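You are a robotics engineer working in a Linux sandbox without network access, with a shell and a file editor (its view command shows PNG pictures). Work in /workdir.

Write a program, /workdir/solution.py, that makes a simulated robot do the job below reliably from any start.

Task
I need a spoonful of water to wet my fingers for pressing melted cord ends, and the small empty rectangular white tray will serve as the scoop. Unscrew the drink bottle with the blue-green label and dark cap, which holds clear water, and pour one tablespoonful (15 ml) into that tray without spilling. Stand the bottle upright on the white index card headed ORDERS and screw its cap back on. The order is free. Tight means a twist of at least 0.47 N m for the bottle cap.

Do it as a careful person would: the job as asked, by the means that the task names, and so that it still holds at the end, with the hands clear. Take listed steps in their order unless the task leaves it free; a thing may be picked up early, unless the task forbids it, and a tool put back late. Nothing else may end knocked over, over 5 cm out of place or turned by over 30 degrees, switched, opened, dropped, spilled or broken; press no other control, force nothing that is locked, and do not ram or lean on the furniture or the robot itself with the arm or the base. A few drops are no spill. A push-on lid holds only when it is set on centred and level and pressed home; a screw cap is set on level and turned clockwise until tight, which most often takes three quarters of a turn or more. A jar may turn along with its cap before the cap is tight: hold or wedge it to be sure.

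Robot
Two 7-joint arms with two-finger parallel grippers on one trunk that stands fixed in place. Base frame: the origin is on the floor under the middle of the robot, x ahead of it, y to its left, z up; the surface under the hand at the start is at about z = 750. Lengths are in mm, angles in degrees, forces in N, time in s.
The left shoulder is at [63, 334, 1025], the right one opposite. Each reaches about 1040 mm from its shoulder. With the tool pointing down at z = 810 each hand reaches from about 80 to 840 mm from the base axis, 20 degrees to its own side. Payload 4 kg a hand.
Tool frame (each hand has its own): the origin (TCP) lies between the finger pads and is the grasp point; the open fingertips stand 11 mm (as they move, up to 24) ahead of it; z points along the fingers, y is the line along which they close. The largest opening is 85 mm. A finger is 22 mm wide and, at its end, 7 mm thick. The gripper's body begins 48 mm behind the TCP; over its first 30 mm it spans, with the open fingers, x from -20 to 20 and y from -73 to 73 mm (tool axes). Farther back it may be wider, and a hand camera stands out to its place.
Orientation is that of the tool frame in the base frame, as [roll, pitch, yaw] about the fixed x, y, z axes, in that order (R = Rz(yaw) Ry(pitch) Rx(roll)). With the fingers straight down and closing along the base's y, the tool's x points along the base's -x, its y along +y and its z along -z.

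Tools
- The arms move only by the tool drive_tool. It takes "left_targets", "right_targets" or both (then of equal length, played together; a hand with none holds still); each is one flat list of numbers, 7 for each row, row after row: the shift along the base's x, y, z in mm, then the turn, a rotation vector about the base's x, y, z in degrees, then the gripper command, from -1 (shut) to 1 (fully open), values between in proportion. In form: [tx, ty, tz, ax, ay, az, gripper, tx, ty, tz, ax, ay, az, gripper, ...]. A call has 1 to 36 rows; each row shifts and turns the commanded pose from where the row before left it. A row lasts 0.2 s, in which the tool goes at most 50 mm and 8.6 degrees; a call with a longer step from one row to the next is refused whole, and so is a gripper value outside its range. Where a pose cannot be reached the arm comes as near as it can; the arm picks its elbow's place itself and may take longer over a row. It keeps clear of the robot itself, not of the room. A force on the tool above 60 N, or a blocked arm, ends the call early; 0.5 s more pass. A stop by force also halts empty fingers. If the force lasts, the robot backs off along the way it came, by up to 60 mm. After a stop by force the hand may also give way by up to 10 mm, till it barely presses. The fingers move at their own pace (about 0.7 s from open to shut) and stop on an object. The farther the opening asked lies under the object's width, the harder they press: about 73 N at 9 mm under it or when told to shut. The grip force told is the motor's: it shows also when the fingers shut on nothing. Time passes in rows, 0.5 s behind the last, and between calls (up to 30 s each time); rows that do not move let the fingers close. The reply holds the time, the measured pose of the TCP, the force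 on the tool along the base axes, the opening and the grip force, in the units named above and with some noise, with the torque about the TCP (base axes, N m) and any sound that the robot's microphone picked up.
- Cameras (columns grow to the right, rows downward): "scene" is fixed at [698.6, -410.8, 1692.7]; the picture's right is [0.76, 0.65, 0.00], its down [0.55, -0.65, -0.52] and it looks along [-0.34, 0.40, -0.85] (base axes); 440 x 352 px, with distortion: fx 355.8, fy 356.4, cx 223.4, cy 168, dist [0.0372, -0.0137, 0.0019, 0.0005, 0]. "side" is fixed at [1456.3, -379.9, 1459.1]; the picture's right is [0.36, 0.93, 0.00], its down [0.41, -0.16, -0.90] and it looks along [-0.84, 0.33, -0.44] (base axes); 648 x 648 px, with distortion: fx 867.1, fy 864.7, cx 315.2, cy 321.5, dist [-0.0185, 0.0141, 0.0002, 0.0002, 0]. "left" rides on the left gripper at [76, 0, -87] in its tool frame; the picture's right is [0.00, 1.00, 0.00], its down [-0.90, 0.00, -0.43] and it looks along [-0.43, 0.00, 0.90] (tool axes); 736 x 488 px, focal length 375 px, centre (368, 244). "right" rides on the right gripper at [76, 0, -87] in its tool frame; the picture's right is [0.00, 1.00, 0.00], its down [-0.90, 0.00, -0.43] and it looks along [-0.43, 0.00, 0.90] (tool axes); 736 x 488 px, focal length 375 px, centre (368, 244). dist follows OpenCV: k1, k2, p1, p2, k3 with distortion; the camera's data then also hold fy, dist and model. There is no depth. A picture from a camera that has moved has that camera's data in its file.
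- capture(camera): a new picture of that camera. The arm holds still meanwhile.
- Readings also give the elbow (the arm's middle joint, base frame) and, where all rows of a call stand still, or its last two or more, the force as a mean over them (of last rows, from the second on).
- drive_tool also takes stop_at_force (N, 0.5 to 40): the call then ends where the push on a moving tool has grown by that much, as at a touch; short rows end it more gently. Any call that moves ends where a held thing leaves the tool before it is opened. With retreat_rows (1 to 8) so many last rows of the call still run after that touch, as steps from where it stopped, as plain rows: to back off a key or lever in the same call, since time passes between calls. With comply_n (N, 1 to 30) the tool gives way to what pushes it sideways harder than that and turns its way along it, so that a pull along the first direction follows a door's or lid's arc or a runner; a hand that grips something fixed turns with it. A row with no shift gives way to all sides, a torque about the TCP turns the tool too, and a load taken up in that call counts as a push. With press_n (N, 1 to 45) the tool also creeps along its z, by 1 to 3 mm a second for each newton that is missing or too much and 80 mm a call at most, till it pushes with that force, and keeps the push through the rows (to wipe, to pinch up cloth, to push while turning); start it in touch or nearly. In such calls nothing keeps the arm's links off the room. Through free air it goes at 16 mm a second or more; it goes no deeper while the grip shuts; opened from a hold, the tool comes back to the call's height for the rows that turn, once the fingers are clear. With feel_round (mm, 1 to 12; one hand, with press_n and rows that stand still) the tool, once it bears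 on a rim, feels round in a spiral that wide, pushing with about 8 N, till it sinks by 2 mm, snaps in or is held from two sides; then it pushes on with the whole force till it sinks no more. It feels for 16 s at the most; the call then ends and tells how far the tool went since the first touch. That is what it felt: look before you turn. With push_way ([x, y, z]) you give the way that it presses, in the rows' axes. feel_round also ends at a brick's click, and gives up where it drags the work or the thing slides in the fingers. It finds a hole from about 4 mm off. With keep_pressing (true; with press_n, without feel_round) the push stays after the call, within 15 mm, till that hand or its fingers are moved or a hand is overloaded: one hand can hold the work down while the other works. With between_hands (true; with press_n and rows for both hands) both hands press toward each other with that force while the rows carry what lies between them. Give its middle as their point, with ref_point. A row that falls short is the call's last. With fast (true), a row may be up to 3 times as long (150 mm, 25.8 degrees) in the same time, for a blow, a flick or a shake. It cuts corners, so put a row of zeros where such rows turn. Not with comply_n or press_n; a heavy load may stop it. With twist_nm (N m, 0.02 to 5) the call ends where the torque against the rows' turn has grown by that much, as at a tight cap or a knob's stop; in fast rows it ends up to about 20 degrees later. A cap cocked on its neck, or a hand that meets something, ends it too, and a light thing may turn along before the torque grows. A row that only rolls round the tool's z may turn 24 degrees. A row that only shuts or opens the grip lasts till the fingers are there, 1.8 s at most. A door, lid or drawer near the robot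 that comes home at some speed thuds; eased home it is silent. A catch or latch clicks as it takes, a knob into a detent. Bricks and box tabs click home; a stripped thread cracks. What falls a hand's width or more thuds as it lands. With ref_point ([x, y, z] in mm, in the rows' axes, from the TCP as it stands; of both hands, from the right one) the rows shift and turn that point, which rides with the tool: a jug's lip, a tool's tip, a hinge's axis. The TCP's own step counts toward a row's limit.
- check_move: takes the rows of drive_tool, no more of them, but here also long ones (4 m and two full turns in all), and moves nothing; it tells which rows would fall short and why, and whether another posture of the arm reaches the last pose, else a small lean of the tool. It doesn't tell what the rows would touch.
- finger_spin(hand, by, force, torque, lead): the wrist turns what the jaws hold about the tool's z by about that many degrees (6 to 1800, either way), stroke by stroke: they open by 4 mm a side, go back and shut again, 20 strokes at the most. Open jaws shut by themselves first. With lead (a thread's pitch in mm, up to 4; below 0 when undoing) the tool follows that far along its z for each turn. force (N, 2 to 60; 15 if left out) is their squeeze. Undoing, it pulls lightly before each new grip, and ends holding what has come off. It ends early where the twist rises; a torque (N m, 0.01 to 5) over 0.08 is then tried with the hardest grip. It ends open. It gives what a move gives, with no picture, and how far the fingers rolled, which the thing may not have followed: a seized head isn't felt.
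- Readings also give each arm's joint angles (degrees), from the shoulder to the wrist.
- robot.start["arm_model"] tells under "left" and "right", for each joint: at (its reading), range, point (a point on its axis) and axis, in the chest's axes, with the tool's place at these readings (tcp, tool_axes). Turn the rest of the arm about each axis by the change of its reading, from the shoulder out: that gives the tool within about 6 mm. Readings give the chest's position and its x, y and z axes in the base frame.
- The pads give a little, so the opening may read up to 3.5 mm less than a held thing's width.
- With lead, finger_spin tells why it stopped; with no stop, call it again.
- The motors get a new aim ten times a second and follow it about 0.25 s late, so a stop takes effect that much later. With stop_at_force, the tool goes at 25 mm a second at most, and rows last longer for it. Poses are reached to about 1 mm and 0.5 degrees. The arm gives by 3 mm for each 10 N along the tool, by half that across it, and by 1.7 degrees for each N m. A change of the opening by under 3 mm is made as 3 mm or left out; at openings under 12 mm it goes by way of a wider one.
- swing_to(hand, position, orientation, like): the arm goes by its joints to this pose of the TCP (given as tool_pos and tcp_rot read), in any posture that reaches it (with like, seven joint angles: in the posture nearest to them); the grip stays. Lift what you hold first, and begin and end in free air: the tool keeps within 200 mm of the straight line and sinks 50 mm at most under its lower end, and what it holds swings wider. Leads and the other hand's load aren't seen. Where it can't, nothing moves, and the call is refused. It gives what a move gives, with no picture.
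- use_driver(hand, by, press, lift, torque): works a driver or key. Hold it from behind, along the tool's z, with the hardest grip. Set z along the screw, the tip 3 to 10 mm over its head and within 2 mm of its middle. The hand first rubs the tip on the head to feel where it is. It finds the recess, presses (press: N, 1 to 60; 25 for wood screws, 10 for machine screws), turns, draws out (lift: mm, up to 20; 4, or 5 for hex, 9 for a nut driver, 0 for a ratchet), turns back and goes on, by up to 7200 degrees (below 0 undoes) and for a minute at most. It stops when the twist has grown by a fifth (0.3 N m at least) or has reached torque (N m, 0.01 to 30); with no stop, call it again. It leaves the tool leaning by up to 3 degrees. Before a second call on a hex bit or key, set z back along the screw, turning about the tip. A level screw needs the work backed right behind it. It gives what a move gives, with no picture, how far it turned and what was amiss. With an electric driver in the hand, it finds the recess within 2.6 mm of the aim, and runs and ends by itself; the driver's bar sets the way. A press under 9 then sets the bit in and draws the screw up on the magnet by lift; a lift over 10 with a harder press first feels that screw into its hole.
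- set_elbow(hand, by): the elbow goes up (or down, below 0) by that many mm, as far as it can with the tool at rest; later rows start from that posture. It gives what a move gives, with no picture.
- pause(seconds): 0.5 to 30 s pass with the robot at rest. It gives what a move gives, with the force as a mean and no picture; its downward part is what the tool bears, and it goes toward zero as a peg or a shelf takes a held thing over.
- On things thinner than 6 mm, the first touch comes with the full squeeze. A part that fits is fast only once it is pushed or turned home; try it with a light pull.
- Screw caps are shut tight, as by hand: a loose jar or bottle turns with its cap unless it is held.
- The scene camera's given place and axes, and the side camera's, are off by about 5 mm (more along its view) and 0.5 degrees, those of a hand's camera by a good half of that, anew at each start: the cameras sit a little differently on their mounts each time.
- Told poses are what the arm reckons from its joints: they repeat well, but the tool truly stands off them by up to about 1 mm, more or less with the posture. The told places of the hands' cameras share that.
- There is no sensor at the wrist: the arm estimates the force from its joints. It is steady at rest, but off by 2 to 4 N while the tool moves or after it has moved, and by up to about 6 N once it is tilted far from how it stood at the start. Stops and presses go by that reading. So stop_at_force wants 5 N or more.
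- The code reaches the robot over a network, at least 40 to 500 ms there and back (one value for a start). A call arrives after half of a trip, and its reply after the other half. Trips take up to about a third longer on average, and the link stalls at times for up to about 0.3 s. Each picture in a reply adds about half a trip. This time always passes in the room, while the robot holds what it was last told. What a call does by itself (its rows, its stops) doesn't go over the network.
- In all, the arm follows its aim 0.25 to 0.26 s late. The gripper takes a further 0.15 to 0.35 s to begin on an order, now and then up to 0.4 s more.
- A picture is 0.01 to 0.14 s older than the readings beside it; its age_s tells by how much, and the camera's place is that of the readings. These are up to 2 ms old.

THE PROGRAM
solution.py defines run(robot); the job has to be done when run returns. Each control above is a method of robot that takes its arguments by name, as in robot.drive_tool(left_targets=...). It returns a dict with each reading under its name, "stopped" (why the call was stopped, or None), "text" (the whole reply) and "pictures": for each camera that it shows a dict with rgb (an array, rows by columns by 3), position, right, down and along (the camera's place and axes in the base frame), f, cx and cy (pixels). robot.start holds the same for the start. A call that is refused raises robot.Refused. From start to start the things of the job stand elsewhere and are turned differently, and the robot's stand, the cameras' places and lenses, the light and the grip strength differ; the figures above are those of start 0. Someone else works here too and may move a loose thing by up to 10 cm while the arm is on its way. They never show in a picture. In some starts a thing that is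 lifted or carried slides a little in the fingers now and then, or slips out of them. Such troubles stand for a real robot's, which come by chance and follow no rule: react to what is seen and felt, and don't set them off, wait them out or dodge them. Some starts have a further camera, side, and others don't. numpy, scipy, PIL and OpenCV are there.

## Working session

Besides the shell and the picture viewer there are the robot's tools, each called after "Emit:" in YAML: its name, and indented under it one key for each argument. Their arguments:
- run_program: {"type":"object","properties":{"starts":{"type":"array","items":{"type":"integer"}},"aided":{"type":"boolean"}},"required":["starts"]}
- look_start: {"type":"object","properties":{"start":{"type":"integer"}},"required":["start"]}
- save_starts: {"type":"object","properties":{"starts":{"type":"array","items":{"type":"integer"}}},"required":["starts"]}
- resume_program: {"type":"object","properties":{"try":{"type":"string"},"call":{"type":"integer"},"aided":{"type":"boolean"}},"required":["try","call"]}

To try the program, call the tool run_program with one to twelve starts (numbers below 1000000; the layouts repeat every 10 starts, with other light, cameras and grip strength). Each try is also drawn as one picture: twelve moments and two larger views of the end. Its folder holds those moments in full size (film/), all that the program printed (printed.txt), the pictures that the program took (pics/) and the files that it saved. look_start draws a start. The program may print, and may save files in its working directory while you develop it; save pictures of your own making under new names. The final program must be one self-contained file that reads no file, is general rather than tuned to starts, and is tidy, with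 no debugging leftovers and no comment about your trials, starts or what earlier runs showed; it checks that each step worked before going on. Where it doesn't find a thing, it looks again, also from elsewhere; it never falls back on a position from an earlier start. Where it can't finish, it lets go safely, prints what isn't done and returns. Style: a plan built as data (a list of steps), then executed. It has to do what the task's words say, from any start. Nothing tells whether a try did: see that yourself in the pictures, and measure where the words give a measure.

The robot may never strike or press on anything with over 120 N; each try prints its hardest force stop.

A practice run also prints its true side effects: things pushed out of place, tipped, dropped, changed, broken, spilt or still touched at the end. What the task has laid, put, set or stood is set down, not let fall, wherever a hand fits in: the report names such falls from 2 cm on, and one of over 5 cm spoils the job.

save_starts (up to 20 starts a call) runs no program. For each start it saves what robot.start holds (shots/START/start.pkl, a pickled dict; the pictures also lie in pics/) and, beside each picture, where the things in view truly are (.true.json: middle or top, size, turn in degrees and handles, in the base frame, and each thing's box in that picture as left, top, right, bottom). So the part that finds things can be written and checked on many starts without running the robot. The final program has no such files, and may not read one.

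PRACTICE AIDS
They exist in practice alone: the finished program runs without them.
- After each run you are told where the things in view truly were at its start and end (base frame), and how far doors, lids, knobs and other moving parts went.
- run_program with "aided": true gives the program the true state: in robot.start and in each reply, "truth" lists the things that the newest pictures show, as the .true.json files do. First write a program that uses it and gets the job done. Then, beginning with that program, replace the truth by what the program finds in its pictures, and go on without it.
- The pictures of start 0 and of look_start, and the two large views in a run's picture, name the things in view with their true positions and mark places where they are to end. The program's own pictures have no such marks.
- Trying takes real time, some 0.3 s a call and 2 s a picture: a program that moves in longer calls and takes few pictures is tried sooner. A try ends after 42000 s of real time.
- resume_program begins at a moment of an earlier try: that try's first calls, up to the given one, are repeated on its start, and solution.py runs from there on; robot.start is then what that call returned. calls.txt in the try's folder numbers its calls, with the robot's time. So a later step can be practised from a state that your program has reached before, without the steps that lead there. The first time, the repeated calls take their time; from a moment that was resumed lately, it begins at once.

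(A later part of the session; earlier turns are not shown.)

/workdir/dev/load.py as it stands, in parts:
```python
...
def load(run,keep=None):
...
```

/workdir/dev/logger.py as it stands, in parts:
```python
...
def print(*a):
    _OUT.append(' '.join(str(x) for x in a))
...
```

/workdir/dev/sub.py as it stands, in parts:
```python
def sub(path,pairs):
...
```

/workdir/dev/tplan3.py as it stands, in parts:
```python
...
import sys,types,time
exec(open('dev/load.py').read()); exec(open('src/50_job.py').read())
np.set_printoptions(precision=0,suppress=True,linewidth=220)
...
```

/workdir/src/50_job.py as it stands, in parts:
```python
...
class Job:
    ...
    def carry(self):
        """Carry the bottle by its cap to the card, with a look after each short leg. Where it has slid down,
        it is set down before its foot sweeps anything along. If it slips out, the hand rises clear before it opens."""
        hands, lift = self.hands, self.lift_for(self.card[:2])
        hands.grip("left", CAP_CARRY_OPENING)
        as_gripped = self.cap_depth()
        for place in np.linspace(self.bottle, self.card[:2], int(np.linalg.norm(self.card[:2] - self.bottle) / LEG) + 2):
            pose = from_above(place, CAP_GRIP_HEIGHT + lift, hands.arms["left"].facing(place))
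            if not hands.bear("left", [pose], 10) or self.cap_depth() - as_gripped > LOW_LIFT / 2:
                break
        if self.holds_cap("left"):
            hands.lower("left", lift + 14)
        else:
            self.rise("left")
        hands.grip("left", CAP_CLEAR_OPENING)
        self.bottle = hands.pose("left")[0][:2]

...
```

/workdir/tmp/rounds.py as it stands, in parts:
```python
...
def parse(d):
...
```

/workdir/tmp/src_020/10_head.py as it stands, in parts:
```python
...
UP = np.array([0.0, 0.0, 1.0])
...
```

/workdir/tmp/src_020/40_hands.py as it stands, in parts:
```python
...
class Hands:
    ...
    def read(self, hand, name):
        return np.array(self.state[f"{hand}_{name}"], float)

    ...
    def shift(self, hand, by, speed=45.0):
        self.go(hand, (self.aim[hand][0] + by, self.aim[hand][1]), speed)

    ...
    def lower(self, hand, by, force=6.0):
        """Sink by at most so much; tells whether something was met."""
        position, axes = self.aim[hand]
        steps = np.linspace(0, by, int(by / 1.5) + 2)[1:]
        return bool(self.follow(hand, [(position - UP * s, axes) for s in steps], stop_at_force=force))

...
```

```bash
cd /workdir && for s in 111 93 120 51 77; do echo "== $s"; python3 - <<E
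import re
out=[];d=[]
for l in open('/workdir/runs/021_start$s/out.txt'):
    l=l.rstrip()
    m=re.match(r'  depth (\S+) ?(?:true (\S+) tilt (\S+))?',l)
    if m: d.append(m.groups()); continue
    if d:
        f=lambda x:'%s/%s/t%s'%x
        print('   n=%d first %s  range %.1f..%.1f nan %d last %s'%(len(d),f(d[0]),min([float(x[0]) for x in d[:-1] if x[0]!='nan']+[99]),max([float(x[0]) for x in d[:-1] if x[0]!='nan']+[0]),sum(x[0]=='nan' for x in d),f(d[-1]))); d=[]
    if l.startswith('at') or 'Not' in l: print(l[:150])
E
done
```

```text
== 111
at 0 [('sport', [520.0, 50.0, 852.0], 0, -57.0), ('index', [452.0, 343.0, 751.0], 0, -115.0)]
   n=15 first 20.7/21.9/t0  range 20.3..21.8 nan 0 last 20.0/21.4/t0
at 0 [('sport', [452.0, 342.0, 854.0], 0, -24.0), ('index', [452.0, 343.0, 751.0], 0, -115.0)]
at 1 [('sport', [452.0, 342.0, 854.0], 0, -24.0), ('index', [452.0, 343.0, 751.0], 0, -115.0)]
   n=15 first 19.0/20.0/t0  range 18.2..19.3 nan 0 last 18.9/20.0/t0
at 1 [('sport', [520.0, 50.0, 852.0], 0, -57.0), ('index', [452.0, 343.0, 751.0], 0, -115.0)]
at 2 [('sport', [520.0, 50.0, 852.0], 0, -57.0), ('index', [452.0, 343.0, 751.0], 0, -115.0)]
   n=15 first 22.1/22.3/t0  range 20.6..22.1 nan 0 last 20.9/22.6/t0
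at 2 [('sport', [450.0, 344.0, 854.0], 0, -25.0), ('index', [452.0, 343.0, 751.0], 0, -115.0)]
at 3 [('sport', [450.0, 344.0, 854.0], 0, -25.0), ('index', [452.0, 343.0, 751.0], 0, -115.0)]
   n=15 first 19.2/20.2/t0  range 18.5..19.8 nan 0 last 19.2/19.7/t0
at 3 [('sport', [519.0, 51.0, 852.0], 0, -58.0), ('index', [452.0, 343.0, 751.0], 0, -115.0)]
at 4 [('sport', [519.0, 51.0, 852.0], 0, -58.0), ('index', [452.0, 343.0, 751.0], 0, -115.0)]
   n=14 first 21.3/22.0/t0  range 20.0..21.4 nan 0 last 21.0/22.2/t1
at 4 [('sport', [452.0, 341.0, 854.0], 0, -25.0), ('index', [452.0, 343.0, 751.0], 0, -115.0)]
== 93
at 0 [('sport', [490.0, -19.0, 852.0], 0, 40.0), ('index', [370.0, 280.0, 751.0], 0, -89.0)]
   n=15 first 21.9/21.9/t0  range 20.6..22.3 nan 0 last 21.2/21.7/t0
at 0 [('sport', [368.0, 281.0, 854.0], 0, 70.0), ('index', [370.0, 280.0, 751.0], 0, -89.0)]
at 1 [('sport', [368.0, 281.0, 854.0], 0, 70.0), ('index', [370.0, 280.0, 751.0], 0, -89.0)]
   n=15 first 19.4/19.8/t0  range 18.7..20.2 nan 0 last 19.3/19.7/t0
at 1 [('sport', [492.0, -18.0, 852.0], 0, 40.0), ('index', [370.0, 280.0, 751.0], 0, -89.0)]
at 2 [('sport', [492.0, -18.0, 852.0], 0, 40.0), ('index', [370.0, 280.0, 751.0], 0, -89.0)]
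   n=15 first 22.1/22.5/t0  range 21.1..23.0 nan 0 last 22.7/22.3/t0
at 2 [('sport', [366.0, 280.0, 854.0], 0, 70.0), ('index', [370.0, 280.0, 751.0], 0, -89.0)]
at 3 [('sport', [366.0, 280.0, 854.0], 0, 70.0), ('index', [370.0, 280.0, 751.0], 0, -89.0)]
   n=2 first 19.3/20.0/t0  range 19.3..19.3 nan 0 last 32.3/32.7/t0
at 3 [('sport', [365.0, 280.0, 854.0], 0, 70.0), ('index', [370.0, 280.0, 751.0], 0, -89.0)]
   n=15 first 19.8/20.3/t0  range 19.2..21.1 nan 0 last 19.4/19.9/t0
at 3 [('sport', [490.0, -20.0, 852.0], 0, 41.0), ('index', [370.0, 280.0, 751.0], 0, -89.0)]
at 4 [('sport', [490.0, -20.0, 852.0], 0, 41.0), ('index', [370.0, 280.0, 751.0], 0, -89.0)]
   n=15 first 21.1/21.9/t0  range 20.4..22.3 nan 0 last 21.8/22.0/t0
at 4 [('sport', [368.0, 282.0, 854.0], 0, 71.0), ('index', [370.0, 280.0, 751.0], 0, -89.0)]
== 120
at 0 [('sport', [522.0, -91.0, 852.0], 0, 133.0), ('index', [421.0, 361.0, 751.0], 0, -162.0)]
   n=21 first 19.0/21.9/t0  range 18.6..19.8 nan 0 last 18.9/22.4/t0
at 0 [('sport', [420.0, 363.0, 854.0], 0, -180.0), ('index', [421.0, 361.0, 751.0], 0, -162.0)]
at 1 [('sport', [420.0, 363.0, 854.0], 0, -180.0), ('index', [421.0, 361.0, 751.0], 0, -162.0)]
   n=21 first 16.0/19.9/t0  range 15.8..17.6 nan 0 last 16.9/19.9/t0
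at 1 [('sport', [522.0, -94.0, 852.0], 0, 133.0), ('index', [421.0, 361.0, 751.0], 0, -162.0)]
at 2 [('sport', [522.0, -94.0, 852.0], 0, 133.0), ('index', [421.0, 361.0, 751.0], 0, -162.0)]
   n=21 first 18.8/21.8/t0  range 18.3..19.5 nan 0 last 18.8/22.0/t0
at 2 [('sport', [420.0, 361.0, 854.0], 0, 180.0), ('index', [421.0, 361.0, 751.0], 0, -162.0)]
at 3 [('sport', [420.0, 361.0, 854.0], 0, 180.0), ('index', [421.0, 361.0, 751.0], 0, -162.0)]
   n=21 first 17.1/20.5/t0  range 15.8..17.8 nan 0 last 17.0/20.7/t0
at 3 [('sport', [521.0, -92.0, 852.0], 0, 133.0), ('index', [421.0, 361.0, 751.0], 0, -162.0)]
at 4 [('sport', [521.0, -92.0, 852.0], 0, 133.0), ('index', [421.0, 361.0, 751.0], 0, -162.0)]
   n=21 first 19.7/22.5/t0  range 18.4..20.4 nan 0 last 19.8/23.1/t0
at 4 [('sport', [428.0, 320.0, 854.0], 4, -179.0), ('index', [419.0, 362.0, 753.0], 4, -160.0)]
   n=5 first 17.3/20.2/t4  range 16.9..17.7 nan 0 last 17.4/20.7/t4
at 4 [('sport', [414.0, 374.0, 854.0], 0, -172.0), ('index', [419.0, 363.0, 751.0], 0, -160.0)]
   n=3 first 17.0/20.2/t0  range 17.0..17.2 nan 0 last 16.8/19.7/t0
at 4 [('sport', [421.0, 363.0, 854.0], 0, -173.0), ('index', [419.0, 363.0, 751.0], 0, -160.0)]
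== 51
at 0 [('sport', [520.0, 50.0, 852.0], 0, -57.0), ('index', [452.0, 343.0, 751.0], 0, -115.0)]
   n=15 first 23.9/21.8/t0  range 23.6..24.5 nan 0 last 23.5/22.2/t0
at 0 [('sport', [448.0, 337.0, 854.0], 0, -25.0), ('index', [452.0, 343.0, 751.0], 0, -115.0)]
at 1 [('sport', [448.0, 337.0, 854.0], 0, -25.0), ('index', [452.0, 343.0, 751.0], 0, -115.0)]
   n=14 first 21.7/20.2/t0  range 21.3..22.4 nan 0 last 22.0/19.3/t1
at 1 [('sport', [517.0, 50.0, 852.0], 0, -57.0), ('index', [452.0, 343.0, 751.0], 0, -115.0)]
at 2 [('sport', [517.0, 50.0, 852.0], 0, -57.0), ('index', [452.0, 343.0, 751.0], 0, -115.0)]
   n=15 first 23.7/21.8/t0  range 23.4..24.4 nan 0 last 23.3/21.5/t0
at 2 [('sport', [448.0, 342.0, 854.0], 0, -24.0), ('index', [452.0, 343.0, 751.0], 0, -115.0)]
at 3 [('sport', [448.0, 342.0, 854.0], 0, -24.0), ('index', [452.0, 343.0, 751.0], 0, -115.0)]
   n=15 first 21.6/20.1/t0  range 21.2..22.2 nan 0 last 21.6/19.3/t0
at 3 [('sport', [518.0, 48.0, 852.0], 0, -57.0), ('index', [452.0, 343.0, 751.0], 0, -115.0)]
at 4 [('sport', [518.0, 48.0, 852.0], 0, -57.0), ('index', [452.0, 343.0, 751.0], 0, -115.0)]
   n=15 first 25.2/22.4/t0  range 24.1..25.2 nan 0 last 24.5/22.5/t0
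at 4 [('sport', [448.0, 341.0, 854.0], 0, -24.0), ('index', [452.0, 343.0, 751.0], 0, -115.0)]
== 77
at 0 [('sport', [540.0, 141.0, 852.0], 0, 52.0), ('index', [415.0, 443.0, 751.0], 0, -133.0)]
   n=16 first 20.2/21.4/t0  range 19.6..20.9 nan 0 last 20.1/21.4/t0
at 0 [('sport', [417.0, 441.0, 854.0], 0, 91.0), ('index', [415.0, 443.0, 751.0], 0, -133.0)]
at 1 [('sport', [417.0, 441.0, 854.0], 0, 91.0), ('index', [415.0, 443.0, 751.0], 0, -133.0)]
   n=2 first 18.4/20.3/t0  range 18.4..18.4 nan 0 last 30.3/32.1/t0
at 1 [('sport', [420.0, 441.0, 854.0], 0, 91.0), ('index', [415.0, 443.0, 751.0], 0, -133.0)]
   n=15 first 18.6/20.2/t0  range 18.2..19.4 nan 0 last 19.1/20.1/t0
at 1 [('sport', [545.0, 141.0, 852.0], 0, 53.0), ('index', [415.0, 443.0, 751.0], 0, -133.0)]
at 2 [('sport', [545.0, 141.0, 852.0], 0, 53.0), ('index', [415.0, 443.0, 751.0], 0, -133.0)]
   n=16 first 20.4/21.8/t0  range 20.2..21.3 nan 0 last 20.0/22.0/t0
at 2 [('sport', [412.0, 444.0, 854.0], 0, 92.0), ('index', [415.0, 443.0, 751.0], 0, -133.0)]
at 3 [('sport', [412.0, 444.0, 854.0], 0, 92.0), ('index', [415.0, 443.0, 751.0], 0, -133.0)]
   n=16 first 18.1/19.6/t0  range 17.8..18.9 nan 0 last 18.4/19.5/t1
at 3 [('sport', [546.0, 141.0, 852.0], 0, 53.0), ('index', [415.0, 443.0, 751.0], 0, -133.0)]
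at 4 [('sport', [546.0, 141.0, 852.0], 0, 53.0), ('index', [415.0, 443.0, 751.0], 0, -133.0)]
   n=16 first 21.0/22.8/t0  range 20.7..22.6 nan 0 last 21.6/22.6/t0
at 4 [('sport', [396.0, 480.0, 854.0], 4, 90.0), ('index', [415.0, 444.0, 753.0], 4, -133.0)]
   n=4 first 19.8/20.0/t4  range 18.6..19.8 nan 0 last 18.9/20.4/t4
at 4 [('sport', [425.0, 434.0, 854.0], 0, 83.0), ('index', [415.0, 444.0, 751.0], 0, -133.0)]
   n=3 first 18.5/20.0/t0  range 18.0..18.5 nan 0 last 18.1/19.4/t0
at 4 [('sport', [420.0, 444.0, 854.0], 0, 85.0), ('index', [415.0, 444.0, 751.0], 0, -133.0)]
```

```bash
cd /workdir; cat > tmp/rel.py <<'E'
import pickle,numpy as np,sys,glob
rows=[]
for d in sorted(sum([glob.glob('/workdir/runs/'+g) for g in sys.argv[1:]],[])):
    try: C=pickle.load(open(d+'/calls.pkl','rb'))
    except Exception: continue
    C=[c for c in C if c[1]!='capture' and 'left_tool_pos' in c[3]]
    def TT(o): return {t['name']:t for t in o.get('truth',[]) if 'centre' in t and t['centre'][0]<800}
    for i,(n,name,k,o) in enumerate(C[:-3]):
        if 'stop_at_force' in k and 'left_targets' in k and 38<o['left_width']<44:
            a,b,c=TT(o),TT(C[i+1][3]),TT(C[i+2][3])
            B='sports drink bottle';K='index card'
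            if B not in a or K not in a or B not in c or B not in b: continue
            rel=np.array(a[B]['centre'][:2])-a[K]['centre'][:2]
            if np.linalg.norm(rel)>30: continue
            y=np.radians(a[K]['yaw']); R=np.array([[np.cos(y),-np.sin(y)],[np.sin(y),np.cos(y)]])
            w=(np.array(c[B]['centre'][:2])-a[B]['centre'][:2])
            f=np.radians(o['left_tcp_rot'][2]); F=np.array([[np.cos(f),-np.sin(f)],[np.sin(f),np.cos(f)]])
            print(d[-12:],n,'z%.1f'%(o['left_tool_pos'][2]-750),'g%.0f'%o['left_gripper_force'],'F',np.round(o['left_wrist_force']).astype(int),'rel',np.round(rel@R).astype(int),'yaw%d'%((a[B]['yaw']-a[K]['yaw'])%360),'tilts',a[B]['tilt'],b[B]['tilt'],c[B]['tilt'],'cz',a[K]['centre'][2],a[K]['tilt'],'bz',a[B]['centre'][2],'walk card',np.round(w@R).astype(int),'tool',np.round(w@F).astype(int),'***' if np.linalg.norm(w)>10 else '')
E
python3 tmp/rel.py '021*' '020*' '019*' '018*' '017*' '016*' '015*' '012*' | cut -c1-200
```

```text
/012_start51 29 z213.7 g23 F [ 0 -1 -2] rel [ 3 -1] yaw91 tilts 0 4 0 cz 751.0 0 bz 854.0 walk card [22  8] tool [ -3 -23] ***
/012_start51 64 z214.2 g55 F [ 2 -1 -1] rel [ 4 -4] yaw95 tilts 0 9 4 cz 751.0 0 bz 854.0 walk card [60 16] tool [-13 -61] ***
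/012_start51 102 z213.9 g26 F [ 2 -2 -2] rel [ 1 -4] yaw94 tilts 1 8 0 cz 751.0 0 bz 854.0 walk card [-44 -19] tool [ 2 48] ***
/012_start51 140 z213.8 g54 F [ 2 -1 -1] rel [ 4 -3] yaw85 tilts 0 0 0 cz 751.0 0 bz 854.0 walk card [0 0] tool [0 0] 
/012_start51 176 z214.0 g25 F [ 1 -1  0] rel [ 2 -4] yaw85 tilts 0 0 0 cz 751.0 0 bz 854.0 walk card [0 1] tool [1 0] 
/012_start73 68 z213.4 g73 F [ 0 -2 -2] rel [1 1] yaw163 tilts 0 0 0 cz 751.0 0 bz 854.0 walk card [0 1] tool [1 0] 
/012_start73 105 z213.7 g46 F [ 0 -1 -1] rel [-1  0] yaw163 tilts 1 0 0 cz 751.0 0 bz 855.0 walk card [ 1 -1] tool [-1 -1] 
/012_start73 139 z213.8 g74 F [-1  0 -3] rel [-1 -1] yaw164 tilts 0 0 0 cz 751.0 0 bz 854.0 walk card [0 1] tool [1 0] 
/012_start73 174 z213.7 g46 F [-1 -1 -2] rel [-1 -1] yaw164 tilts 0 0 0 cz 751.0 0 bz 854.0 walk card [0 1] tool [1 0] 
/012_start77 65 z213.3 g58 F [-2 -3 -3] rel [1 1] yaw231 tilts 0 0 0 cz 751.0 0 bz 854.0 walk card [-1 -1] tool [0 1] 
/012_start77 139 z213.9 g58 F [-3  0 -4] rel [1 1] yaw236 tilts 0 0 0 cz 751.0 0 bz 854.0 walk card [0 1] tool [ 1 -1] 
/012_start77 173 z211.0 g29 F [-3 -1 -2] rel [2 8] yaw233 tilts 0 0 0 cz 751.0 0 bz 854.0 walk card [-1  0] tool [1 1] 
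/015_start80 148 z213.5 g38 F [ 0 -1 -3] rel [-3  1] yaw342 tilts 0 0 0 cz 751.0 0 bz 854.0 walk card [-1  0] tool [1 0] 
/015_start81 174 z214.0 g36 F [ 0 -2  0] rel [ 1 -2] yaw82 tilts 0 0 0 cz 751.0 0 bz 854.0 walk card [0 0] tool [0 0] 
/015_start82 152 z213.1 g35 F [-1  1  1] rel [-1  1] yaw255 tilts 0 0 0 cz 751.0 0 bz 854.0 walk card [0 0] tool [0 0] 
/015_start83 177 z213.5 g42 F [0 0 2] rel [1 0] yaw163 tilts 0 5 0 cz 751.0 0 bz 854.0 walk card [-27   5] tool [ 1 27] ***
/015_start83 191 z210.8 g35 F [ 0 -1  1] rel [2 1] yaw158 tilts 0 0 0 cz 751.0 0 bz 854.0 walk card [0 0] tool [0 0] 
/015_start84 151 z213.6 g40 F [ 1  0 -1] rel [-1 -3] yaw43 tilts 1 0 0 cz 751.0 0 bz 855.0 walk card [-1  1] tool [0 1] 
/015_start85 198 z214.0 g44 F [ 0 -1  0] rel [0 1] yaw143 tilts 1 0 0 cz 751.0 0 bz 855.0 walk card [1 0] tool [0 1] 
/015_start86 207 z213.1 g26 F [0 0 2] rel [0 1] yaw118 tilts 0 0 0 cz 751.0 0 bz 854.0 walk card [0 0] tool [0 0] 
/015_start88 148 z213.3 g26 F [1 0 0] rel [0 0] yaw249 tilts 0 0 0 cz 751.0 0 bz 854.0 walk card [0 0] tool [0 0] 
/015_start89 139 z213.5 g42 F [ 0  0 -4] rel [3 0] yaw37 tilts 0 0 0 cz 751.0 0 bz 854.0 walk card [ 0 -1] tool [1 1] 
/016_start90 181 z214.0 g41 F [ 0  0 -3] rel [0 1] yaw352 tilts 0 0 0 cz 751.0 0 bz 854.0 walk card [0 1] tool [ 0 -1] 
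/016_start91 156 z213.5 g32 F [ 1 -1  1] rel [0 0] yaw83 tilts 0 0 0 cz 751.0 0 bz 854.0 walk card [ 0 -1] tool [-1  1] 
/016_start92 185 z213.6 g30 F [-2  0  0] rel [-1  1] yaw255 tilts 1 0 0 cz 751.0 0 bz 855.0 walk card [0 0] tool [0 0] 
/016_start93 165 z213.8 g34 F [ 0  1 -1] rel [-2  0] yaw164 tilts 1 6 0 cz 751.0 0 bz 855.0 walk card [42 -8] tool [  0 -43] ***
/016_start93 180 z211.5 g32 F [0 0 2] rel [0 1] yaw171 tilts 0 0 0 cz 751.0 0 bz 854.0 walk card [-1  0] tool [0 1] 
/016_start94 220 z214.1 g41 F [1 2 0] rel [-1  1] yaw41 tilts 1 8 0 cz 751.0 0 bz 855.0 walk card [ 34 -13] tool [  0 -36] ***
/016_start94 236 z211.9 g51 F [-1  1  0] rel [1 3] yaw45 tilts 0 0 0 cz 751.0 0 bz 855.0 walk card [0 1] tool [1 1] 
/016_start95 158 z213.3 g36 F [-2 -1  1] rel [0 0] yaw142 tilts 0 0 0 cz 751.0 0 bz 854.0 walk card [-1  0] tool [ 0 -1] 
/016_start97 235 z213.9 g33 F [-2 -1  1] rel [ 1 -1] yaw243 tilts 0 0 0 cz 751.0 0 bz 854.0 walk card [1 1] tool [ 0 -1] 
/016_start99 149 z213.5 g37 F [ 2  0 -1] rel [ 0 -1] yaw35 tilts 0 0 0 cz 751.0 0 bz 854.0 walk card [1 3] tool [-2 -2] 
017_start100 184 z213.4 g34 F [0 1 0] rel [1 0] yaw350 tilts 0 0 0 cz 751.0 0 bz 854.0 walk card [-1  0] tool [1 0] 
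017_start101 149 z213.4 g30 F [ 0 -2 -3] rel [-2  1] yaw83 tilts 0 0 0 cz 751.0 0 bz 854.0 walk card [1 0] tool [ 0 -1] 
017_start102 145 z214.3 g32 F [ 0  0 -2] rel [ 2 -1] yaw244 tilts 0 8 5 cz 751.0 0 bz 854.0 walk card [39 41] tool [ -3 -57] ***
017_start102 158 z213.4 g32 F [ 1  2 -1] rel [ 1 -8] yaw266 tilts 4 0 0 cz 751.0 0 bz 856.0 walk card [ 0 -7] tool [-5  6] 
017_start102 174 z211.3 g32 F [ 0  1 -2] rel [1 2] yaw263 tilts 1 0 0 cz 751.0 0 bz 855.0 walk card [1 1] tool [ 0 -1] 
017_start103 180 z213.2 g31 F [-1  0 -3] rel [-1  1] yaw164 tilts 0 0 0 cz 751.0 0 bz 854.0 walk card [ 0 -1] tool [-1  0] 
017_start104 153 z212.8 g47 F [0 0 1] rel [0 0] yaw43 tilts 0 0 0 cz 751.0 0 bz 854.0 walk card [0 0] tool [0 0] 
017_start105 216 z213.1 g36 F [ 2  1 -2] rel [ 1 -1] yaw149 tilts 0 0 0 cz 751.0 0 bz 854.0 walk card [ 0 -1] tool [1 0] 
017_start106 152 z214.3 g41 F [-1  0  1] rel [-1  0] yaw109 tilts 0 0 0 cz 751.0 0 bz 854.0 walk card [1 0] tool [1 0] 
017_start107 177 z214.1 g36 F [ 1  0 -2] rel [1 1] yaw232 tilts 1 0 0 cz 751.0 0 bz 855.0 walk card [0 0] tool [0 0] 
017_start108 211 z212.8 g42 F [0 1 1] rel [ 0 -2] yaw242 tilts 0 0 0 cz 751.0 0 bz 854.0 walk card [0 0] tool [0 0] 
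017_start109 186 z212.8 g24 F [ 0  0 -3] rel [0 0] yaw39 tilts 0 0 0 cz 751.0 0 bz 854.0 walk card [-1 -1] tool [1 0] 
018_start110 263 z213.7 g39 F [-1  1  2] rel [-1  6] yaw350 tilts 3 0 0 cz 751.0 0 bz 855.0 walk card [1 5] tool [ 1 -5] 
018_start110 277 z211.3 g38 F [-2  0  1] rel [-3  1] yaw352 tilts 0 0 0 cz 751.0 0 bz 854.0 walk card [0 0] tool [0 0] 
018_start111 299 z213.2 g34 F [ 0  1 -1] rel [ 7 -1] yaw81 tilts 3 0 0 cz 751.0 0 bz 856.0 walk card [ 4 -1] tool [-2 -3] 
018_start112 271 z211.1 g32 F [-1  0  1] rel [ 1 -2] yaw254 tilts 1 0 0 cz 751.0 0 bz 854.0 walk card [1 1] tool [ 0 -1] 
018_start113 191 z213.4 g30 F [ 0  1 -2] rel [-10  -2] yaw166 tilts 4 0 0 cz 751.0 0 bz 856.0 walk card [-6 -1] tool [-2  6] 
018_start114 335 z213.9 g41 F [ 0 -3  0] rel [-1  6] yaw45 tilts 2 0 0 cz 751.0 0 bz 855.0 walk card [-1  3] tool [2 2] 
018_start115 274 z213.3 g40 F [1 0 1] rel [3 1] yaw135 tilts 0 0 0 cz 751.0 0 bz 854.0 walk card [1 0] tool [0 1] 
018_start116 294 z213.3 g39 F [-2  1 -2] rel [-2 -1] yaw122 tilts 0 0 0 cz 751.0 0 bz 854.0 walk card [0 1] tool [0 1] 
018_start117 314 z213.4 g29 F [1 2 1] rel [ 0 -6] yaw235 tilts 2 0 0 cz 751.0 0 bz 855.0 walk card [ 1 -4] tool [-2  3] 
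018_start117 328 z210.9 g29 F [1 3 0] rel [-1  1] yaw233 tilts 0 0 0 cz 751.0 0 bz 855.0 walk card [-1  1] tool [1 0] 
019_start120 236 z213.6 g28 F [-2  0  0] rel [0 1] yaw355 tilts 1 0 0 cz 751.0 0 bz 855.0 walk card [-1 -2] tool [0 2] 
019_start121 372 z213.6 g43 F [ 0 -2 -2] rel [ 2 -2] yaw84 tilts 0 9 0 cz 751.0 0 bz 854.0 walk card [36 17] tool [ -1 -40] ***
019_start121 386 z215.5 g60 F [ 0 -2 -2] rel [2 2] yaw90 tilts 2 10 0 cz 751.0 0 bz 855.0 walk card [34 16] tool [ -1 -38] ***
019_start121 402 z211.4 g42 F [ 0 -2 -2] rel [-1  2] yaw97 tilts 0 0 0 cz 751.0 0 bz 854.0 walk card [0 0] tool [0 0] 
019_start122 182 z213.4 g31 F [ 0  0 -2] rel [-1  0] yaw242 tilts 0 0 0 cz 751.0 0 bz 854.0 walk card [1 1] tool [ 0 -1] 
019_start123 311 z213.4 g33 F [0 0 1] rel [ 1 -1] yaw164 tilts 0 0 0 cz 751.0 0 bz 854.0 walk card [1 0] tool [ 0 -1] 
019_start124 149 z213.2 g40 F [ 2  2 -4] rel [ 0 -1] yaw43 tilts 0 0 0 cz 751.0 0 bz 854.0 walk card [0 0] tool [0 0] 
019_start125 184 z213.2 g42 F [-1  0  0] rel [1 1] yaw151 tilts 0 0 0 cz 751.0 0 bz 854.0 walk card [0 0] tool [0 0] 
019_start126 163 z212.9 g32 F [2 0 0] rel [-2  1] yaw106 tilts 0 0 0 cz 751.0 0 bz 855.0 walk card [0 0] tool [0 0] 
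019_start127 214 z213.6 g36 F [ 0  0 -2] rel [4 1] yaw231 tilts 0 0 0 cz 751.0 0 bz 854.0 walk card [-1  1] tool [1 0] 
019_start128 260 z213.3 g35 F [ 0  0 -3] rel [0 2] yaw241 tilts 0 0 0 cz 751.0 0 bz 854.0 walk card [1 1] tool [1 0] 
019_start129 214 z218.0 g32 F [1 1 1] rel [-1 -2] yaw50 tilts 1 0 0 cz 751.0 0 bz 855.0 walk card [ 1 -1] tool [0 1] 
020_start101 185 z213.2 g34 F [ 1  0 -2] rel [-2  1] yaw83 tilts 1 0 0 cz 751.0 0 bz 854.0 walk card [1 0] tool [ 0 -1] 
020_start102 181 z213.6 g32 F [ 2  1 -2] rel [ 1 -1] yaw243 tilts 0 0 0 cz 751.0 0 bz 854.0 walk card [1 0] tool [-1 -1] 
020_start111 163 z212.8 g33 F [ 0  0 -3] rel [ 0 -4] yaw115 tilts 2 0 0 cz 751.0 0 bz 855.0 walk card [ 0 -3] tool [-1  2] 
020_start113 282 z213.4 g26 F [1 1 0] rel [ 0 -1] yaw173 tilts 0 0 0 cz 751.0 0 bz 854.0 walk card [0 0] tool [0 0] 
020_start120 258 z212.7 g34 F [-1  1  0] rel [-2 -2] yaw6 tilts 0 0 0 cz 751.0 0 bz 854.0 walk card [0 0] tool [0 0] 
020_start121 184 z213.5 g43 F [-1 -1 -2] rel [ 2 -1] yaw84 tilts 0 0 0 cz 751.0 0 bz 854.0 walk card [0 1] tool [1 0] 
020_start124 188 z213.3 g39 F [ 2  0 -4] rel [0 0] yaw43 tilts 0 0 0 cz 751.0 0 bz 854.0 walk card [0 1] tool [1 1] 
020_start125 158 z213.9 g42 F [ 0 -1 -2] rel [1 0] yaw133 tilts 0 0 0 cz 751.0 0 bz 854.0 walk card [0 0] tool [0 0] 
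020_start126 167 z213.2 g32 F [ 0  1 -2] rel [-1  2] yaw99 tilts 0 0 0 cz 751.0 0 bz 854.0 walk card [0 0] tool [0 0] 
/020_start93 342 z213.2 g34 F [2 1 0] rel [-4 -1] yaw183 tilts 0 0 0 cz 751.0 0 bz 855.0 walk card [-1  0] tool [0 1] 
021_start111 57 z213.2 g34 F [ 0  1 -2] rel [1 0] yaw91 tilts 0 0 0 cz 751.0 0 bz 854.0 walk card [0 0] tool [0 0] 
021_start111 142 z213.9 g34 F [ 0  0 -3] rel [ 2 -1] yaw91 tilts 0 0 0 cz 751.0 0 bz 854.0 walk card [-2 -1] tool [0 2] 
021_start111 224 z213.1 g34 F [ 0  0 -1] rel [1 0] yaw90 tilts 1 0 0 cz 751.0 0 bz 854.0 walk card [1 0] tool [ 0 -1] 
021_start120 70 z213.5 g28 F [ 0  0 -1] rel [ 1 -1] yaw342 tilts 0 0 0 cz 751.0 0 bz 854.0 walk card [ 0 -1] tool [0 1] 
021_start120 184 z213.4 g28 F [-1 -1  0] rel [1 0] yaw342 tilts 0 0 0 cz 751.0 0 bz 855.0 walk card [0 0] tool [0 0] 
021_start120 295 z213.8 g33 F [-1  0 -1] rel [1 1] yaw342 tilts 0 5 4 cz 751.0 0 bz 854.0 walk card [ 5 41] tool [  5 -41] ***
021_start120 318 z213.5 g34 F [-1 -1  0] rel [-1 -6] yaw348 tilts 4 0 0 cz 751.0 0 bz 856.0 walk card [ 2 -6] tool [-4  5] 
021_start120 334 z211.5 g28 F [ 0  0 -1] rel [-2  1] yaw347 tilts 0 0 0 cz 751.0 0 bz 854.0 walk card [0 0] tool [0 0] 
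/021_start51 57 z213.6 g23 F [ 3 -2 -2] rel [ 2 -4] yaw91 tilts 0 0 0 cz 751.0 0 bz 854.0 walk card [5 3] tool [ 0 -6] 
/021_start51 142 z213.6 g22 F [ 1  0 -2] rel [ 3 -4] yaw91 tilts 0 0 0 cz 751.0 0 bz 854.0 walk card [0 1] tool [1 0] 
/021_start51 229 z213.9 g23 F [ 2 -2 -2] rel [ 4 -4] yaw91 tilts 0 0 0 cz 751.0 0 bz 854.0 walk card [0 1] tool [1 0] 
/021_start77 58 z212.8 g29 F [-2 -1 -3] rel [-1  2] yaw224 tilts 0 0 0 cz 751.0 0 bz 854.0 walk card [1 1] tool [ 0 -1] 
/021_start77 77 z223.2 g30 F [-3 -1 -3] rel [-1  4] yaw224 tilts 0 0 0 cz 751.0 0 bz 854.0 walk card [-1  1] tool [1 0] 
/021_start77 165 z213.2 g29 F [-3 -2 -2] rel [ 1 -1] yaw225 tilts 1 0 0 cz 751.0 0 bz 855.0 walk card [ 0 -1] tool [-1  1] 
/021_start77 257 z214.2 g29 F [-1  0 -3] rel [ 2 -1] yaw224 tilts 0 7 4 cz 751.0 0 bz 854.0 walk card [-16 -38] tool [-5 41] ***
/021_start77 275 z212.7 g34 F [-3 -2 -3] rel [0 8] yaw216 tilts 4 0 0 cz 751.0 0 bz 856.0 walk card [0 6] tool [ 3 -5] 
/021_start77 292 z211.0 g29 F [-2 -2 -2] rel [-2  4] yaw218 tilts 0 0 0 cz 751.0 0 bz 854.0 walk card [-1  0] tool [1 1] 
/021_start93 58 z213.3 g34 F [ 0  1 -1] rel [-1 -2] yaw159 tilts 0 0 0 cz 751.0 0 bz 854.0 walk card [0 0] tool [0 0] 
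/021_start93 147 z213.5 g33 F [ 1  1 -1] rel [ 1 -4] yaw158 tilts 0 0 0 cz 751.0 0 bz 854.0 walk card [-1  0] tool [0 1] 
/021_start93 164 z223.8 g34 F [ 1  2 -1] rel [ 0 -5] yaw159 tilts 0 0 0 cz 751.0 0 bz 854.0 walk card [0 0] tool [0 0] 
/021_start93 246 z213.0 g34 F [2 1 0] rel [-1 -2] yaw160 tilts 0 0 0 cz 751.0 0 bz 854.0 walk card [-1  0] tool [0 1] 
```

```bash
cd /workdir && sed -n '292,299p' runs/021_start120/calls.txt | cut -c1-220; cat > solution.py <<'E'
import numpy as np
def run(robot):
    def show(tag,r):
        T={t['name']:t for t in r.get('truth',[]) if 'centre' in t and t['centre'][0]<800}
        b=T.get('sports drink bottle',{}); c=T.get('index card',{})
        print(tag,'%.1f'%r['t'],r['left_tool_pos'],r['left_width'],r['left_gripper_force'],np.round(r['left_wrist_force'],1),b.get('centre'),b.get('tilt'),b.get('yaw'),c.get('centre'),c.get('tilt'))
    show('s',robot.start)
    show('open',robot.drive_tool(left_targets=[0,0,0,0,0,0,2*62/85-1]*4))
    for k in range(2): show('wait',robot.drive_tool(left_targets=[0,0,0,0,0,0,2*62/85-1]))
E
```

```text
292 358.4 s capture
293 360.2 s drive_tool
294 360.3 s capture
295 363.1 s drive_tool
296 365.0 s drive_tool
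297 367.0 s drive_tool
298 368.0 s drive_tool
299 368.1 s capture
```

Emit:
resume_program:
  try: "021_start120"
  call: 295
  aided: true

```text
start 120: the program ran to its end; ended at 367 s after 3 calls; force stops 0; side effects: blue drink/cap is still touched; picture: runs/022_start120/film.png
truly, at the start (base frame, mm): sports drink bottle middle [522.0, -91.0, 852.0], turned 133.0 degrees; bead tray middle [499.0, -247.0, 759.0], turned -153.0 degrees; index card middle [421.0, 361.0, 751.0], turned -162.0 degrees; bottle cap middle [522.0, -91.0, 950.0], turned 133.0 degrees; shaker lid middle [677.0, 185.0, 831.0], turned -52.0 degrees; pepper dial middle [676.0, 186.0, 830.0], turned to 90.0 degrees (shut 0.0, open 90.0); shaker lid middle [706.0, 148.0, 831.0], turned -70.0 degrees; salt dial middle [707.0, 148.0, 830.0], turned to 0.0 degrees (shut 0.0, open 90.0); pepper shaker middle [677.0, 185.0, 791.0], turned -52.0 degrees; paracord middle [630.0, 103.0, 753.0]; salt shaker middle [706.0, 148.0, 791.0], turned -70.0 degrees; paracord middle [653.0, -365.0, 753.0]
truly, at the end (base frame, mm): sports drink bottle middle [422.0, 342.0, 856.0], turned 180.0 degrees; bead tray middle [499.0, -247.0, 759.0], turned -153.0 degrees; index card middle [421.0, 361.0, 751.0], turned -162.0 degrees; bottle cap middle [421.0, 350.0, 954.0], turned 180.0 degrees; paracord offcut middle [566.0, 476.0, 752.0]; pepper dial middle [676.0, 186.0, 830.0], turned to 90.0 degrees (shut 0.0, open 90.0); shaker lid middle [677.0, 185.0, 831.0], turned -52.0 degrees; pepper shaker middle [677.0, 185.0, 791.0], turned -52.0 degrees; shaker lid middle [706.0, 148.0, 831.0], turned -70.0 degrees; salt dial middle [707.0, 148.0, 830.0], turned to 0.0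 degrees (shut 0.0, open 90.0); paracord middle [630.0, 103.0, 753.0]; salt shaker middle [706.0, 148.0, 791.0], turned -70.0 degrees; paracord offcut middle [571.0, -506.0, 752.0]; green plunger middle [695.0, 612.0, 756.0], slid to -0.0 (shut 0.0, open 4.0); cord lock middle [705.0, 608.0, 756.0], turned -115.0 degrees; paracord middle [653.0, -365.0, 753.0]
truly, parts that move: pepper dial turns from 0 (shut) to 90 (open) degrees: 90 at the start, 90 to 90 on the way, 90 at the end; salt dial turns from 0 (shut) to 90 (open) degrees: 0 at the start, 0 to 0 on the way, 0 at the end; left sunglasses arm turns from 0 (shut) to 82 (open) degrees: -0 at the start, -0 to -0 on the way, -0 at the end; right sunglasses arm turns from 0 (shut) to 90 (open) degrees: 0 at the start, 0 to 0 on the way, 0 at the end; spark wheel turns from 0 (shut) to 360 (open) degrees: 0 at the start, 0 to 0 on the way, 0 at the end; green plunger slides from 0 (shut) to 4 (open) mm: -0 at the start, -0 to -0 on the way, -0 at the end
s 363.1 [420.0, 360.2, 963.7] 40.5 33.2 [-1.  -0.1 -0.8] [420.0, 360.0, 854.0] 0 180.0 [421.0, 361.0, 751.0] 0
open 365.0 [420.0, 360.1, 963.6] 62.4 0.1 [-0.9 -0.4  0.9] [422.0, 342.0, 856.0] 5 180.0 [421.0, 361.0, 751.0] 0
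wait 365.8 [420.0, 360.1, 963.6] 62.4 0.0 [-1.  -0.2  1. ] [422.0, 342.0, 856.0] 5 180.0 [421.0, 361.0, 751.0] 0
wait 366.6 [420.0, 360.1, 963.6] 62.4 0.1 [-0.6 -0.3  0.7] [422.0, 342.0, 856.0] 5 180.0 [421.0, 361.0, 751.0] 0
```

```bash
cd /workdir && cat > solution.py <<'E'
import numpy as np
def run(robot):
    def show(tag,r):
        T={t['name']:t for t in r.get('truth',[]) if 'centre' in t and t['centre'][0]<800}
        b=T.get('sports drink bottle',{}); c=T.get('index card',{})
        print(tag,'%.1f'%r['t'],r['left_tool_pos'],r['left_width'],r['left_gripper_force'],np.round(r['left_wrist_force'],1),b.get('centre'),b.get('tilt'),b.get('yaw'),c.get('centre'),c.get('tilt'))
    show('s',robot.start)
    for w in (43,47,52,62):
        show('open%d'%w,robot.drive_tool(left_targets=[0,0,0,0,0,0,2*w/85-1]*4))
E
```

```text
(no output)
```

Emit:
resume_program:
  try: "021_start120"
  call: 295
  aided: true

```text
start 120: the program ran to its end; ended at 369 s after 4 calls; force stops 0; side effects: blue drink/cap is still touched; picture: runs/023_start120/film.png
truly, at the start (base frame, mm): sports drink bottle middle [522.0, -91.0, 852.0], turned 133.0 degrees; bead tray middle [499.0, -247.0, 759.0], turned -153.0 degrees; index card middle [421.0, 361.0, 751.0], turned -162.0 degrees; bottle cap middle [522.0, -91.0, 950.0], turned 133.0 degrees; shaker lid middle [677.0, 185.0, 831.0], turned -52.0 degrees; pepper dial middle [676.0, 186.0, 830.0], turned to 90.0 degrees (shut 0.0, open 90.0); shaker lid middle [706.0, 148.0, 831.0], turned -70.0 degrees; salt dial middle [707.0, 148.0, 830.0], turned to 0.0 degrees (shut 0.0, open 90.0); pepper shaker middle [677.0, 185.0, 791.0], turned -52.0 degrees; paracord middle [630.0, 103.0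, 753.0]; salt shaker middle [706.0, 148.0, 791.0], turned -70.0 degrees; paracord middle [653.0, -365.0, 753.0]
truly, at the end (base frame, mm): sports drink bottle middle [423.0, 344.0, 856.0], turned 179.0 degrees; bead tray middle [499.0, -247.0, 759.0], turned -153.0 degrees; index card middle [421.0, 361.0, 751.0], turned -162.0 degrees; bottle cap middle [422.0, 350.0, 953.0], turned 179.0 degrees; paracord offcut middle [566.0, 476.0, 752.0]; pepper dial middle [676.0, 186.0, 830.0], turned to 90.0 degrees (shut 0.0, open 90.0); shaker lid middle [677.0, 185.0, 831.0], turned -52.0 degrees; pepper shaker middle [677.0, 185.0, 791.0], turned -52.0 degrees; shaker lid middle [706.0, 148.0, 831.0], turned -70.0 degrees; salt dial middle [707.0, 148.0, 830.0], turned to 0.0 degrees (shut 0.0, open 90.0); paracord middle [630.0, 103.0, 753.0]; salt shaker middle [706.0, 148.0, 791.0], turned -70.0 degrees; paracord offcut middle [571.0, -506.0, 752.0]; cord lock middle [705.0, 608.0, 756.0], turned -115.0 degrees; paracord middle [653.0, -365.0, 753.0]
truly, parts that move: pepper dial turns from 0 (shut) to 90 (open) degrees: 90 at the start, 90 to 90 on the way, 90 at the end; salt dial turns from 0 (shut) to 90 (open) degrees: 0 at the start, 0 to 0 on the way, 0 at the end
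s 363.1 [420.0, 360.2, 963.7] 40.5 33.2 [-1.  -0.1 -0.8] [420.0, 360.0, 854.0] 0 180.0 [421.0, 361.0, 751.0] 0
open43 364.4 [420.1, 360.1, 963.9] 43.5 0.2 [-0.6  0.   1.1] [421.0, 354.0, 856.0] 3 179.0 [421.0, 361.0, 751.0] 0
open47 365.8 [419.5, 360.8, 964.0] 47.6 0.1 [-0.1 -0.1  0.7] [421.0, 353.0, 856.0] 3 179.0 [421.0, 361.0, 751.0] 0
open52 367.6 [419.5, 360.7, 964.0] 52.4 0.7 [-0.1 -0.2  0.5] [421.0, 352.0, 855.0] 2 179.0 [421.0, 361.0, 751.0] 0
open62 369.4 [419.7, 360.7, 964.1] 62.4 0.6 [-0.5  0.3  0.2] [423.0, 344.0, 856.0] 4 179.0 [421.0, 361.0, 751.0] 0
```

```bash
cd /workdir && cat > solution.py <<'E'
import numpy as np
def run(robot):
    def show(tag,r):
        T={t['name']:t for t in r.get('truth',[]) if 'centre' in t and t['centre'][0]<800}
        b=T.get('sports drink bottle',{}); c=T.get('index card',{})
        print(tag,'%.1f'%r['t'],r['left_tool_pos'],r['left_width'],r['left_gripper_force'],np.round(r['left_wrist_force'],1),b.get('centre'),b.get('tilt'),b.get('yaw'),c.get('centre'),c.get('tilt'))
    show('s',robot.start)
    g=2*35/85-1
    show('down',robot.drive_tool(left_targets=[0,0,-1,0,0,0,g]*2+[0,0,0,0,0,0,g]*2))
    g=2*62/85-1
    show('open',robot.drive_tool(left_targets=[0,0,0,0,0,0,g]*4))
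    show('up',robot.drive_tool(left_targets=[0,0,10,0,0,0,g]*5+[0,0,0,0,0,0,g]*4))
E
```

```text
(no output)
```

Emit:
resume_program:
  try: "021_start120"
  call: 295
  aided: true

```text
start 120: the program ran to its end; ended at 369 s after 3 calls; force stops 0; side effects: none; picture: runs/024_start120/film.png
truly, at the start (base frame, mm): sports drink bottle middle [522.0, -91.0, 852.0], turned 133.0 degrees; bead tray middle [499.0, -247.0, 759.0], turned -153.0 degrees; index card middle [421.0, 361.0, 751.0], turned -162.0 degrees; bottle cap middle [522.0, -91.0, 950.0], turned 133.0 degrees; shaker lid middle [677.0, 185.0, 831.0], turned -52.0 degrees; pepper dial middle [676.0, 186.0, 830.0], turned to 90.0 degrees (shut 0.0, open 90.0); shaker lid middle [706.0, 148.0, 831.0], turned -70.0 degrees; salt dial middle [707.0, 148.0, 830.0], turned to 0.0 degrees (shut 0.0, open 90.0); pepper shaker middle [677.0, 185.0, 791.0], turned -52.0 degrees; paracord middle [630.0, 103.0, 753.0]; salt shaker middle [706.0, 148.0, 791.0], turned -70.0 degrees; paracord middle [653.0, -365.0, 753.0]
truly, at the end (base frame, mm): sports drink bottle middle [422.0, 354.0, 854.0], turned 180.0 degrees; bead tray middle [499.0, -247.0, 759.0], turned -153.0 degrees; index card middle [421.0, 361.0, 751.0], turned -162.0 degrees; bottle cap middle [422.0, 354.0, 952.0], turned 180.0 degrees; paracord offcut middle [566.0, 476.0, 752.0]; shaker lid middle [677.0, 185.0, 831.0], turned -52.0 degrees; pepper dial middle [676.0, 186.0, 830.0], turned to 90.0 degrees (shut 0.0, open 90.0); pepper shaker middle [677.0, 185.0, 791.0], turned -52.0 degrees; shaker lid middle [706.0, 148.0, 831.0], turned -70.0 degrees; salt dial middle [707.0, 148.0, 830.0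], turned to 0.0 degrees (shut 0.0, open 90.0); paracord offcut middle [571.0, -506.0, 752.0]; paracord middle [630.0, 103.0, 753.0]; salt shaker middle [706.0, 148.0, 791.0], turned -70.0 degrees; paracord middle [653.0, -365.0, 753.0]
truly, parts that move: pepper dial turns from 0 (shut) to 90 (open) degrees: 90 at the start, 90 to 90 on the way, 90 at the end; salt dial turns from 0 (shut) to 90 (open) degrees: 0 at the start, 0 to 0 on the way, 0 at the end
s 363.1 [420.0, 360.2, 963.7] 40.5 33.2 [-1.  -0.1 -0.8] [420.0, 360.0, 854.0] 0 180.0 [421.0, 361.0, 751.0] 0
down 364.4 [420.2, 360.5, 963.7] 40.5 32.6 [-0.5 -0.8  4.8] [421.0, 360.0, 854.0] 0 -180.0 [421.0, 361.0, 751.0] 0
open 366.8 [420.2, 360.6, 963.7] 62.4 0.0 [-0.6 -0.1  1.5] [422.0, 354.0, 854.0] 0 180.0 [421.0, 361.0, 751.0] 0
up 369.2 [419.6, 360.5, 1011.8] 62.4 0.1 [-0.5  0.4 -0.9] [422.0, 354.0, 854.0] 0 180.0 [421.0, 361.0, 751.0] 0
```

Emit:
resume_program:
  try: "021_start77"
  call: 257
  aided: true

```text
start 77: the program ran to its end; ended at 428 s after 3 calls; force stops 0; side effects: none; picture: runs/025_start77/film.png
truly, at the start (base frame, mm): sports drink bottle middle [540.0, 141.0, 852.0], turned 52.0 degrees; bead tray middle [378.0, 26.0, 759.0], turned 139.0 degrees; index card middle [415.0, 443.0, 751.0], turned -133.0 degrees; bottle cap middle [540.0, 141.0, 950.0], turned 52.0 degrees
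truly, at the end (base frame, mm): sports drink bottle middle [406.0, 462.0, 854.0], turned 89.0 degrees; bead tray middle [378.0, 26.0, 759.0], turned 139.0 degrees; index card middle [415.0, 444.0, 751.0], turned -133.0 degrees; bottle cap middle [406.0, 462.0, 952.0], turned 89.0 degrees; paracord offcut middle [566.0, 526.0, 752.0]; shaker lid middle [677.0, 235.0, 831.0], turned -52.0 degrees; pepper dial middle [676.0, 236.0, 830.0], turned to 90.0 degrees (shut 0.0, open 90.0); pepper shaker middle [677.0, 235.0, 791.0], turned -52.0 degrees; paracord offcut middle [571.0, -456.0, 752.0]; shaker lid middle [706.0, 198.0, 831.0], turned -70.0 degrees; salt dial middle [707.0, 198.0, 830.0], turned to 0.0 degrees (shut 0.0, open 90.0); salt shaker middle [706.0, 198.0, 791.0], turned -70.0 degrees; paracord middle [630.0, 153.0, 753.0]
truly, parts that move: pepper dial turns from 0 (shut) to 90 (open) degrees: 90 at the start, 90 to 90 on the way, 90 at the end; salt dial turns from 0 (shut) to 90 (open) degrees: 0 at the start, 0 to 0 on the way, 0 at the end; left sunglasses arm turns from 0 (shut) to 82 (open) degrees: -0 at the start, -0 to -0 on the way, -0 at the end; right sunglasses arm turns from 0 (shut) to 90 (open) degrees: 0 at the start, 0 to 0 on the way, 0 at the end
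s 421.1 [415.1, 442.8, 964.0] 40.5 28.7 [-1.  -0.4 -2.7] [413.0, 442.0, 854.0] 0 91.0 [415.0, 443.0, 751.0] 0
down 422.8 [415.3, 442.8, 963.9] 40.5 29.0 [-1.4  0.2  1.5] [414.0, 442.0, 854.0] 0 91.0 [415.0, 443.0, 751.0] 0
open 425.5 [415.0, 442.8, 964.0] 62.4 0.6 [-0.7 -0.6 -0.2] [408.0, 457.0, 856.0] 3 89.0 [415.0, 444.0, 751.0] 0
up 428.2 [414.6, 442.3, 1012.0] 62.4 0.0 [-3. -1. -1.] [406.0, 462.0, 854.0] 0 89.0 [415.0, 444.0, 751.0] 0
```

```bash
cd /workdir && python3 - <<'E'
import sys; sys.path.insert(0,'dev')
from sub import sub
sub('src/50_job.py',[('''            hands.lower("left", lift + 14)
        else:
''','''            hands.lower("left", lift + 14)
            hands.shift("left", -2 * UP, 3)
        else:
''')])
E
dev/build.sh; python3 -m pyflakes solution.py 2>&1 | head; python3 - <<'E'
import re,ast
s=open('/workdir/solution.py').read()
print(len(s.splitlines()),'lines; longest',max(map(len,s.splitlines())), sum(len(l)>120 for l in s.splitlines()))
t=ast.parse(s)
names=set()
for n in ast.walk(t):
    if isinstance(n,(ast.FunctionDef,ast.ClassDef)): names.add(n.name)
    if isinstance(n,ast.Name) and isinstance(n.ctx,ast.Store): names.add(n.id)
    if isinstance(n,ast.Attribute) and isinstance(n.ctx,ast.Store): names.add(n.attr)
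    if isinstance(n,ast.arg): names.add(n.arg)
for n in sorted(names):
    if len(re.findall(r'\b%s\b'%re.escape(n),s))<2: print('unused',n)
for i,l in enumerate(s.splitlines(),1):
    if len(l)>120: print(i,len(l),l.strip()[:170])
E
```

```text
python3.13: No module named pyflakes
1571 lines; longest 129 12
unused run
345 122 peak = np.clip(steps - 0.6 * height[:, None], 0, None) * (abs(offsets - offsets[steps.argmax(axis=1), None]) <= 2)
402 127 fit = cv2.matchTemplate(new[top - reach:top + 115 + reach, 290:450], old[top:top + 115, 300:440], cv2.TM_CCOEFF_NORMED)
877 121 astray = np.linalg.norm(here[0] - part[-1][0]) > 12 or np.linalg.norm(turn_between(here[1], part[-1][1])) > 5
1062 127 for hand, other, spot in (("left", "right", (430, 280)), ("right", "left", (430, -150)), ("right", "left", (480, 50))):
1077 125 for height, swerve, slant in ((410, 0, 10 * lean), (450, 0, 25 * lean), (450, 65, 28), (450, -65, 28), (500, 0, 10)):
1096 127 self.bottle = self.locate(hand, "bottle", lambda view: find_cap(view, self.bottle, CAP_TOP, 160), self.bottle, CAP_TOP)
1100 122 self.bottle = self.locate("right", "neck", lambda view: find_neck(view, self.bottle, *grip), self.bottle, CAP_TOP)
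1103 124 self.cap = self.locate("right", "cap", lambda view: find_cap(view, self.cap, CAP_HEIGHT, 300), self.cap, CAP_HEIGHT)
1203 129 return self.hands.read("left", "gripper_force") > 8 and self.hands.read("left", "width") > self.hands.opening["left"] + 1
1219 121 If it has slipped out, it is sought under the hand. An arm that has got into an awkward posture is swung back."""
1283 125 """Carry the cap from over the neck to a spot on the right that is seen to be bare, and see where it comes to lie."""
1510 121 for place in np.linspace(self.bottle, self.card[:2], int(np.linalg.norm(self.card[:2] - self.bottle) / LEG) + 2):
```

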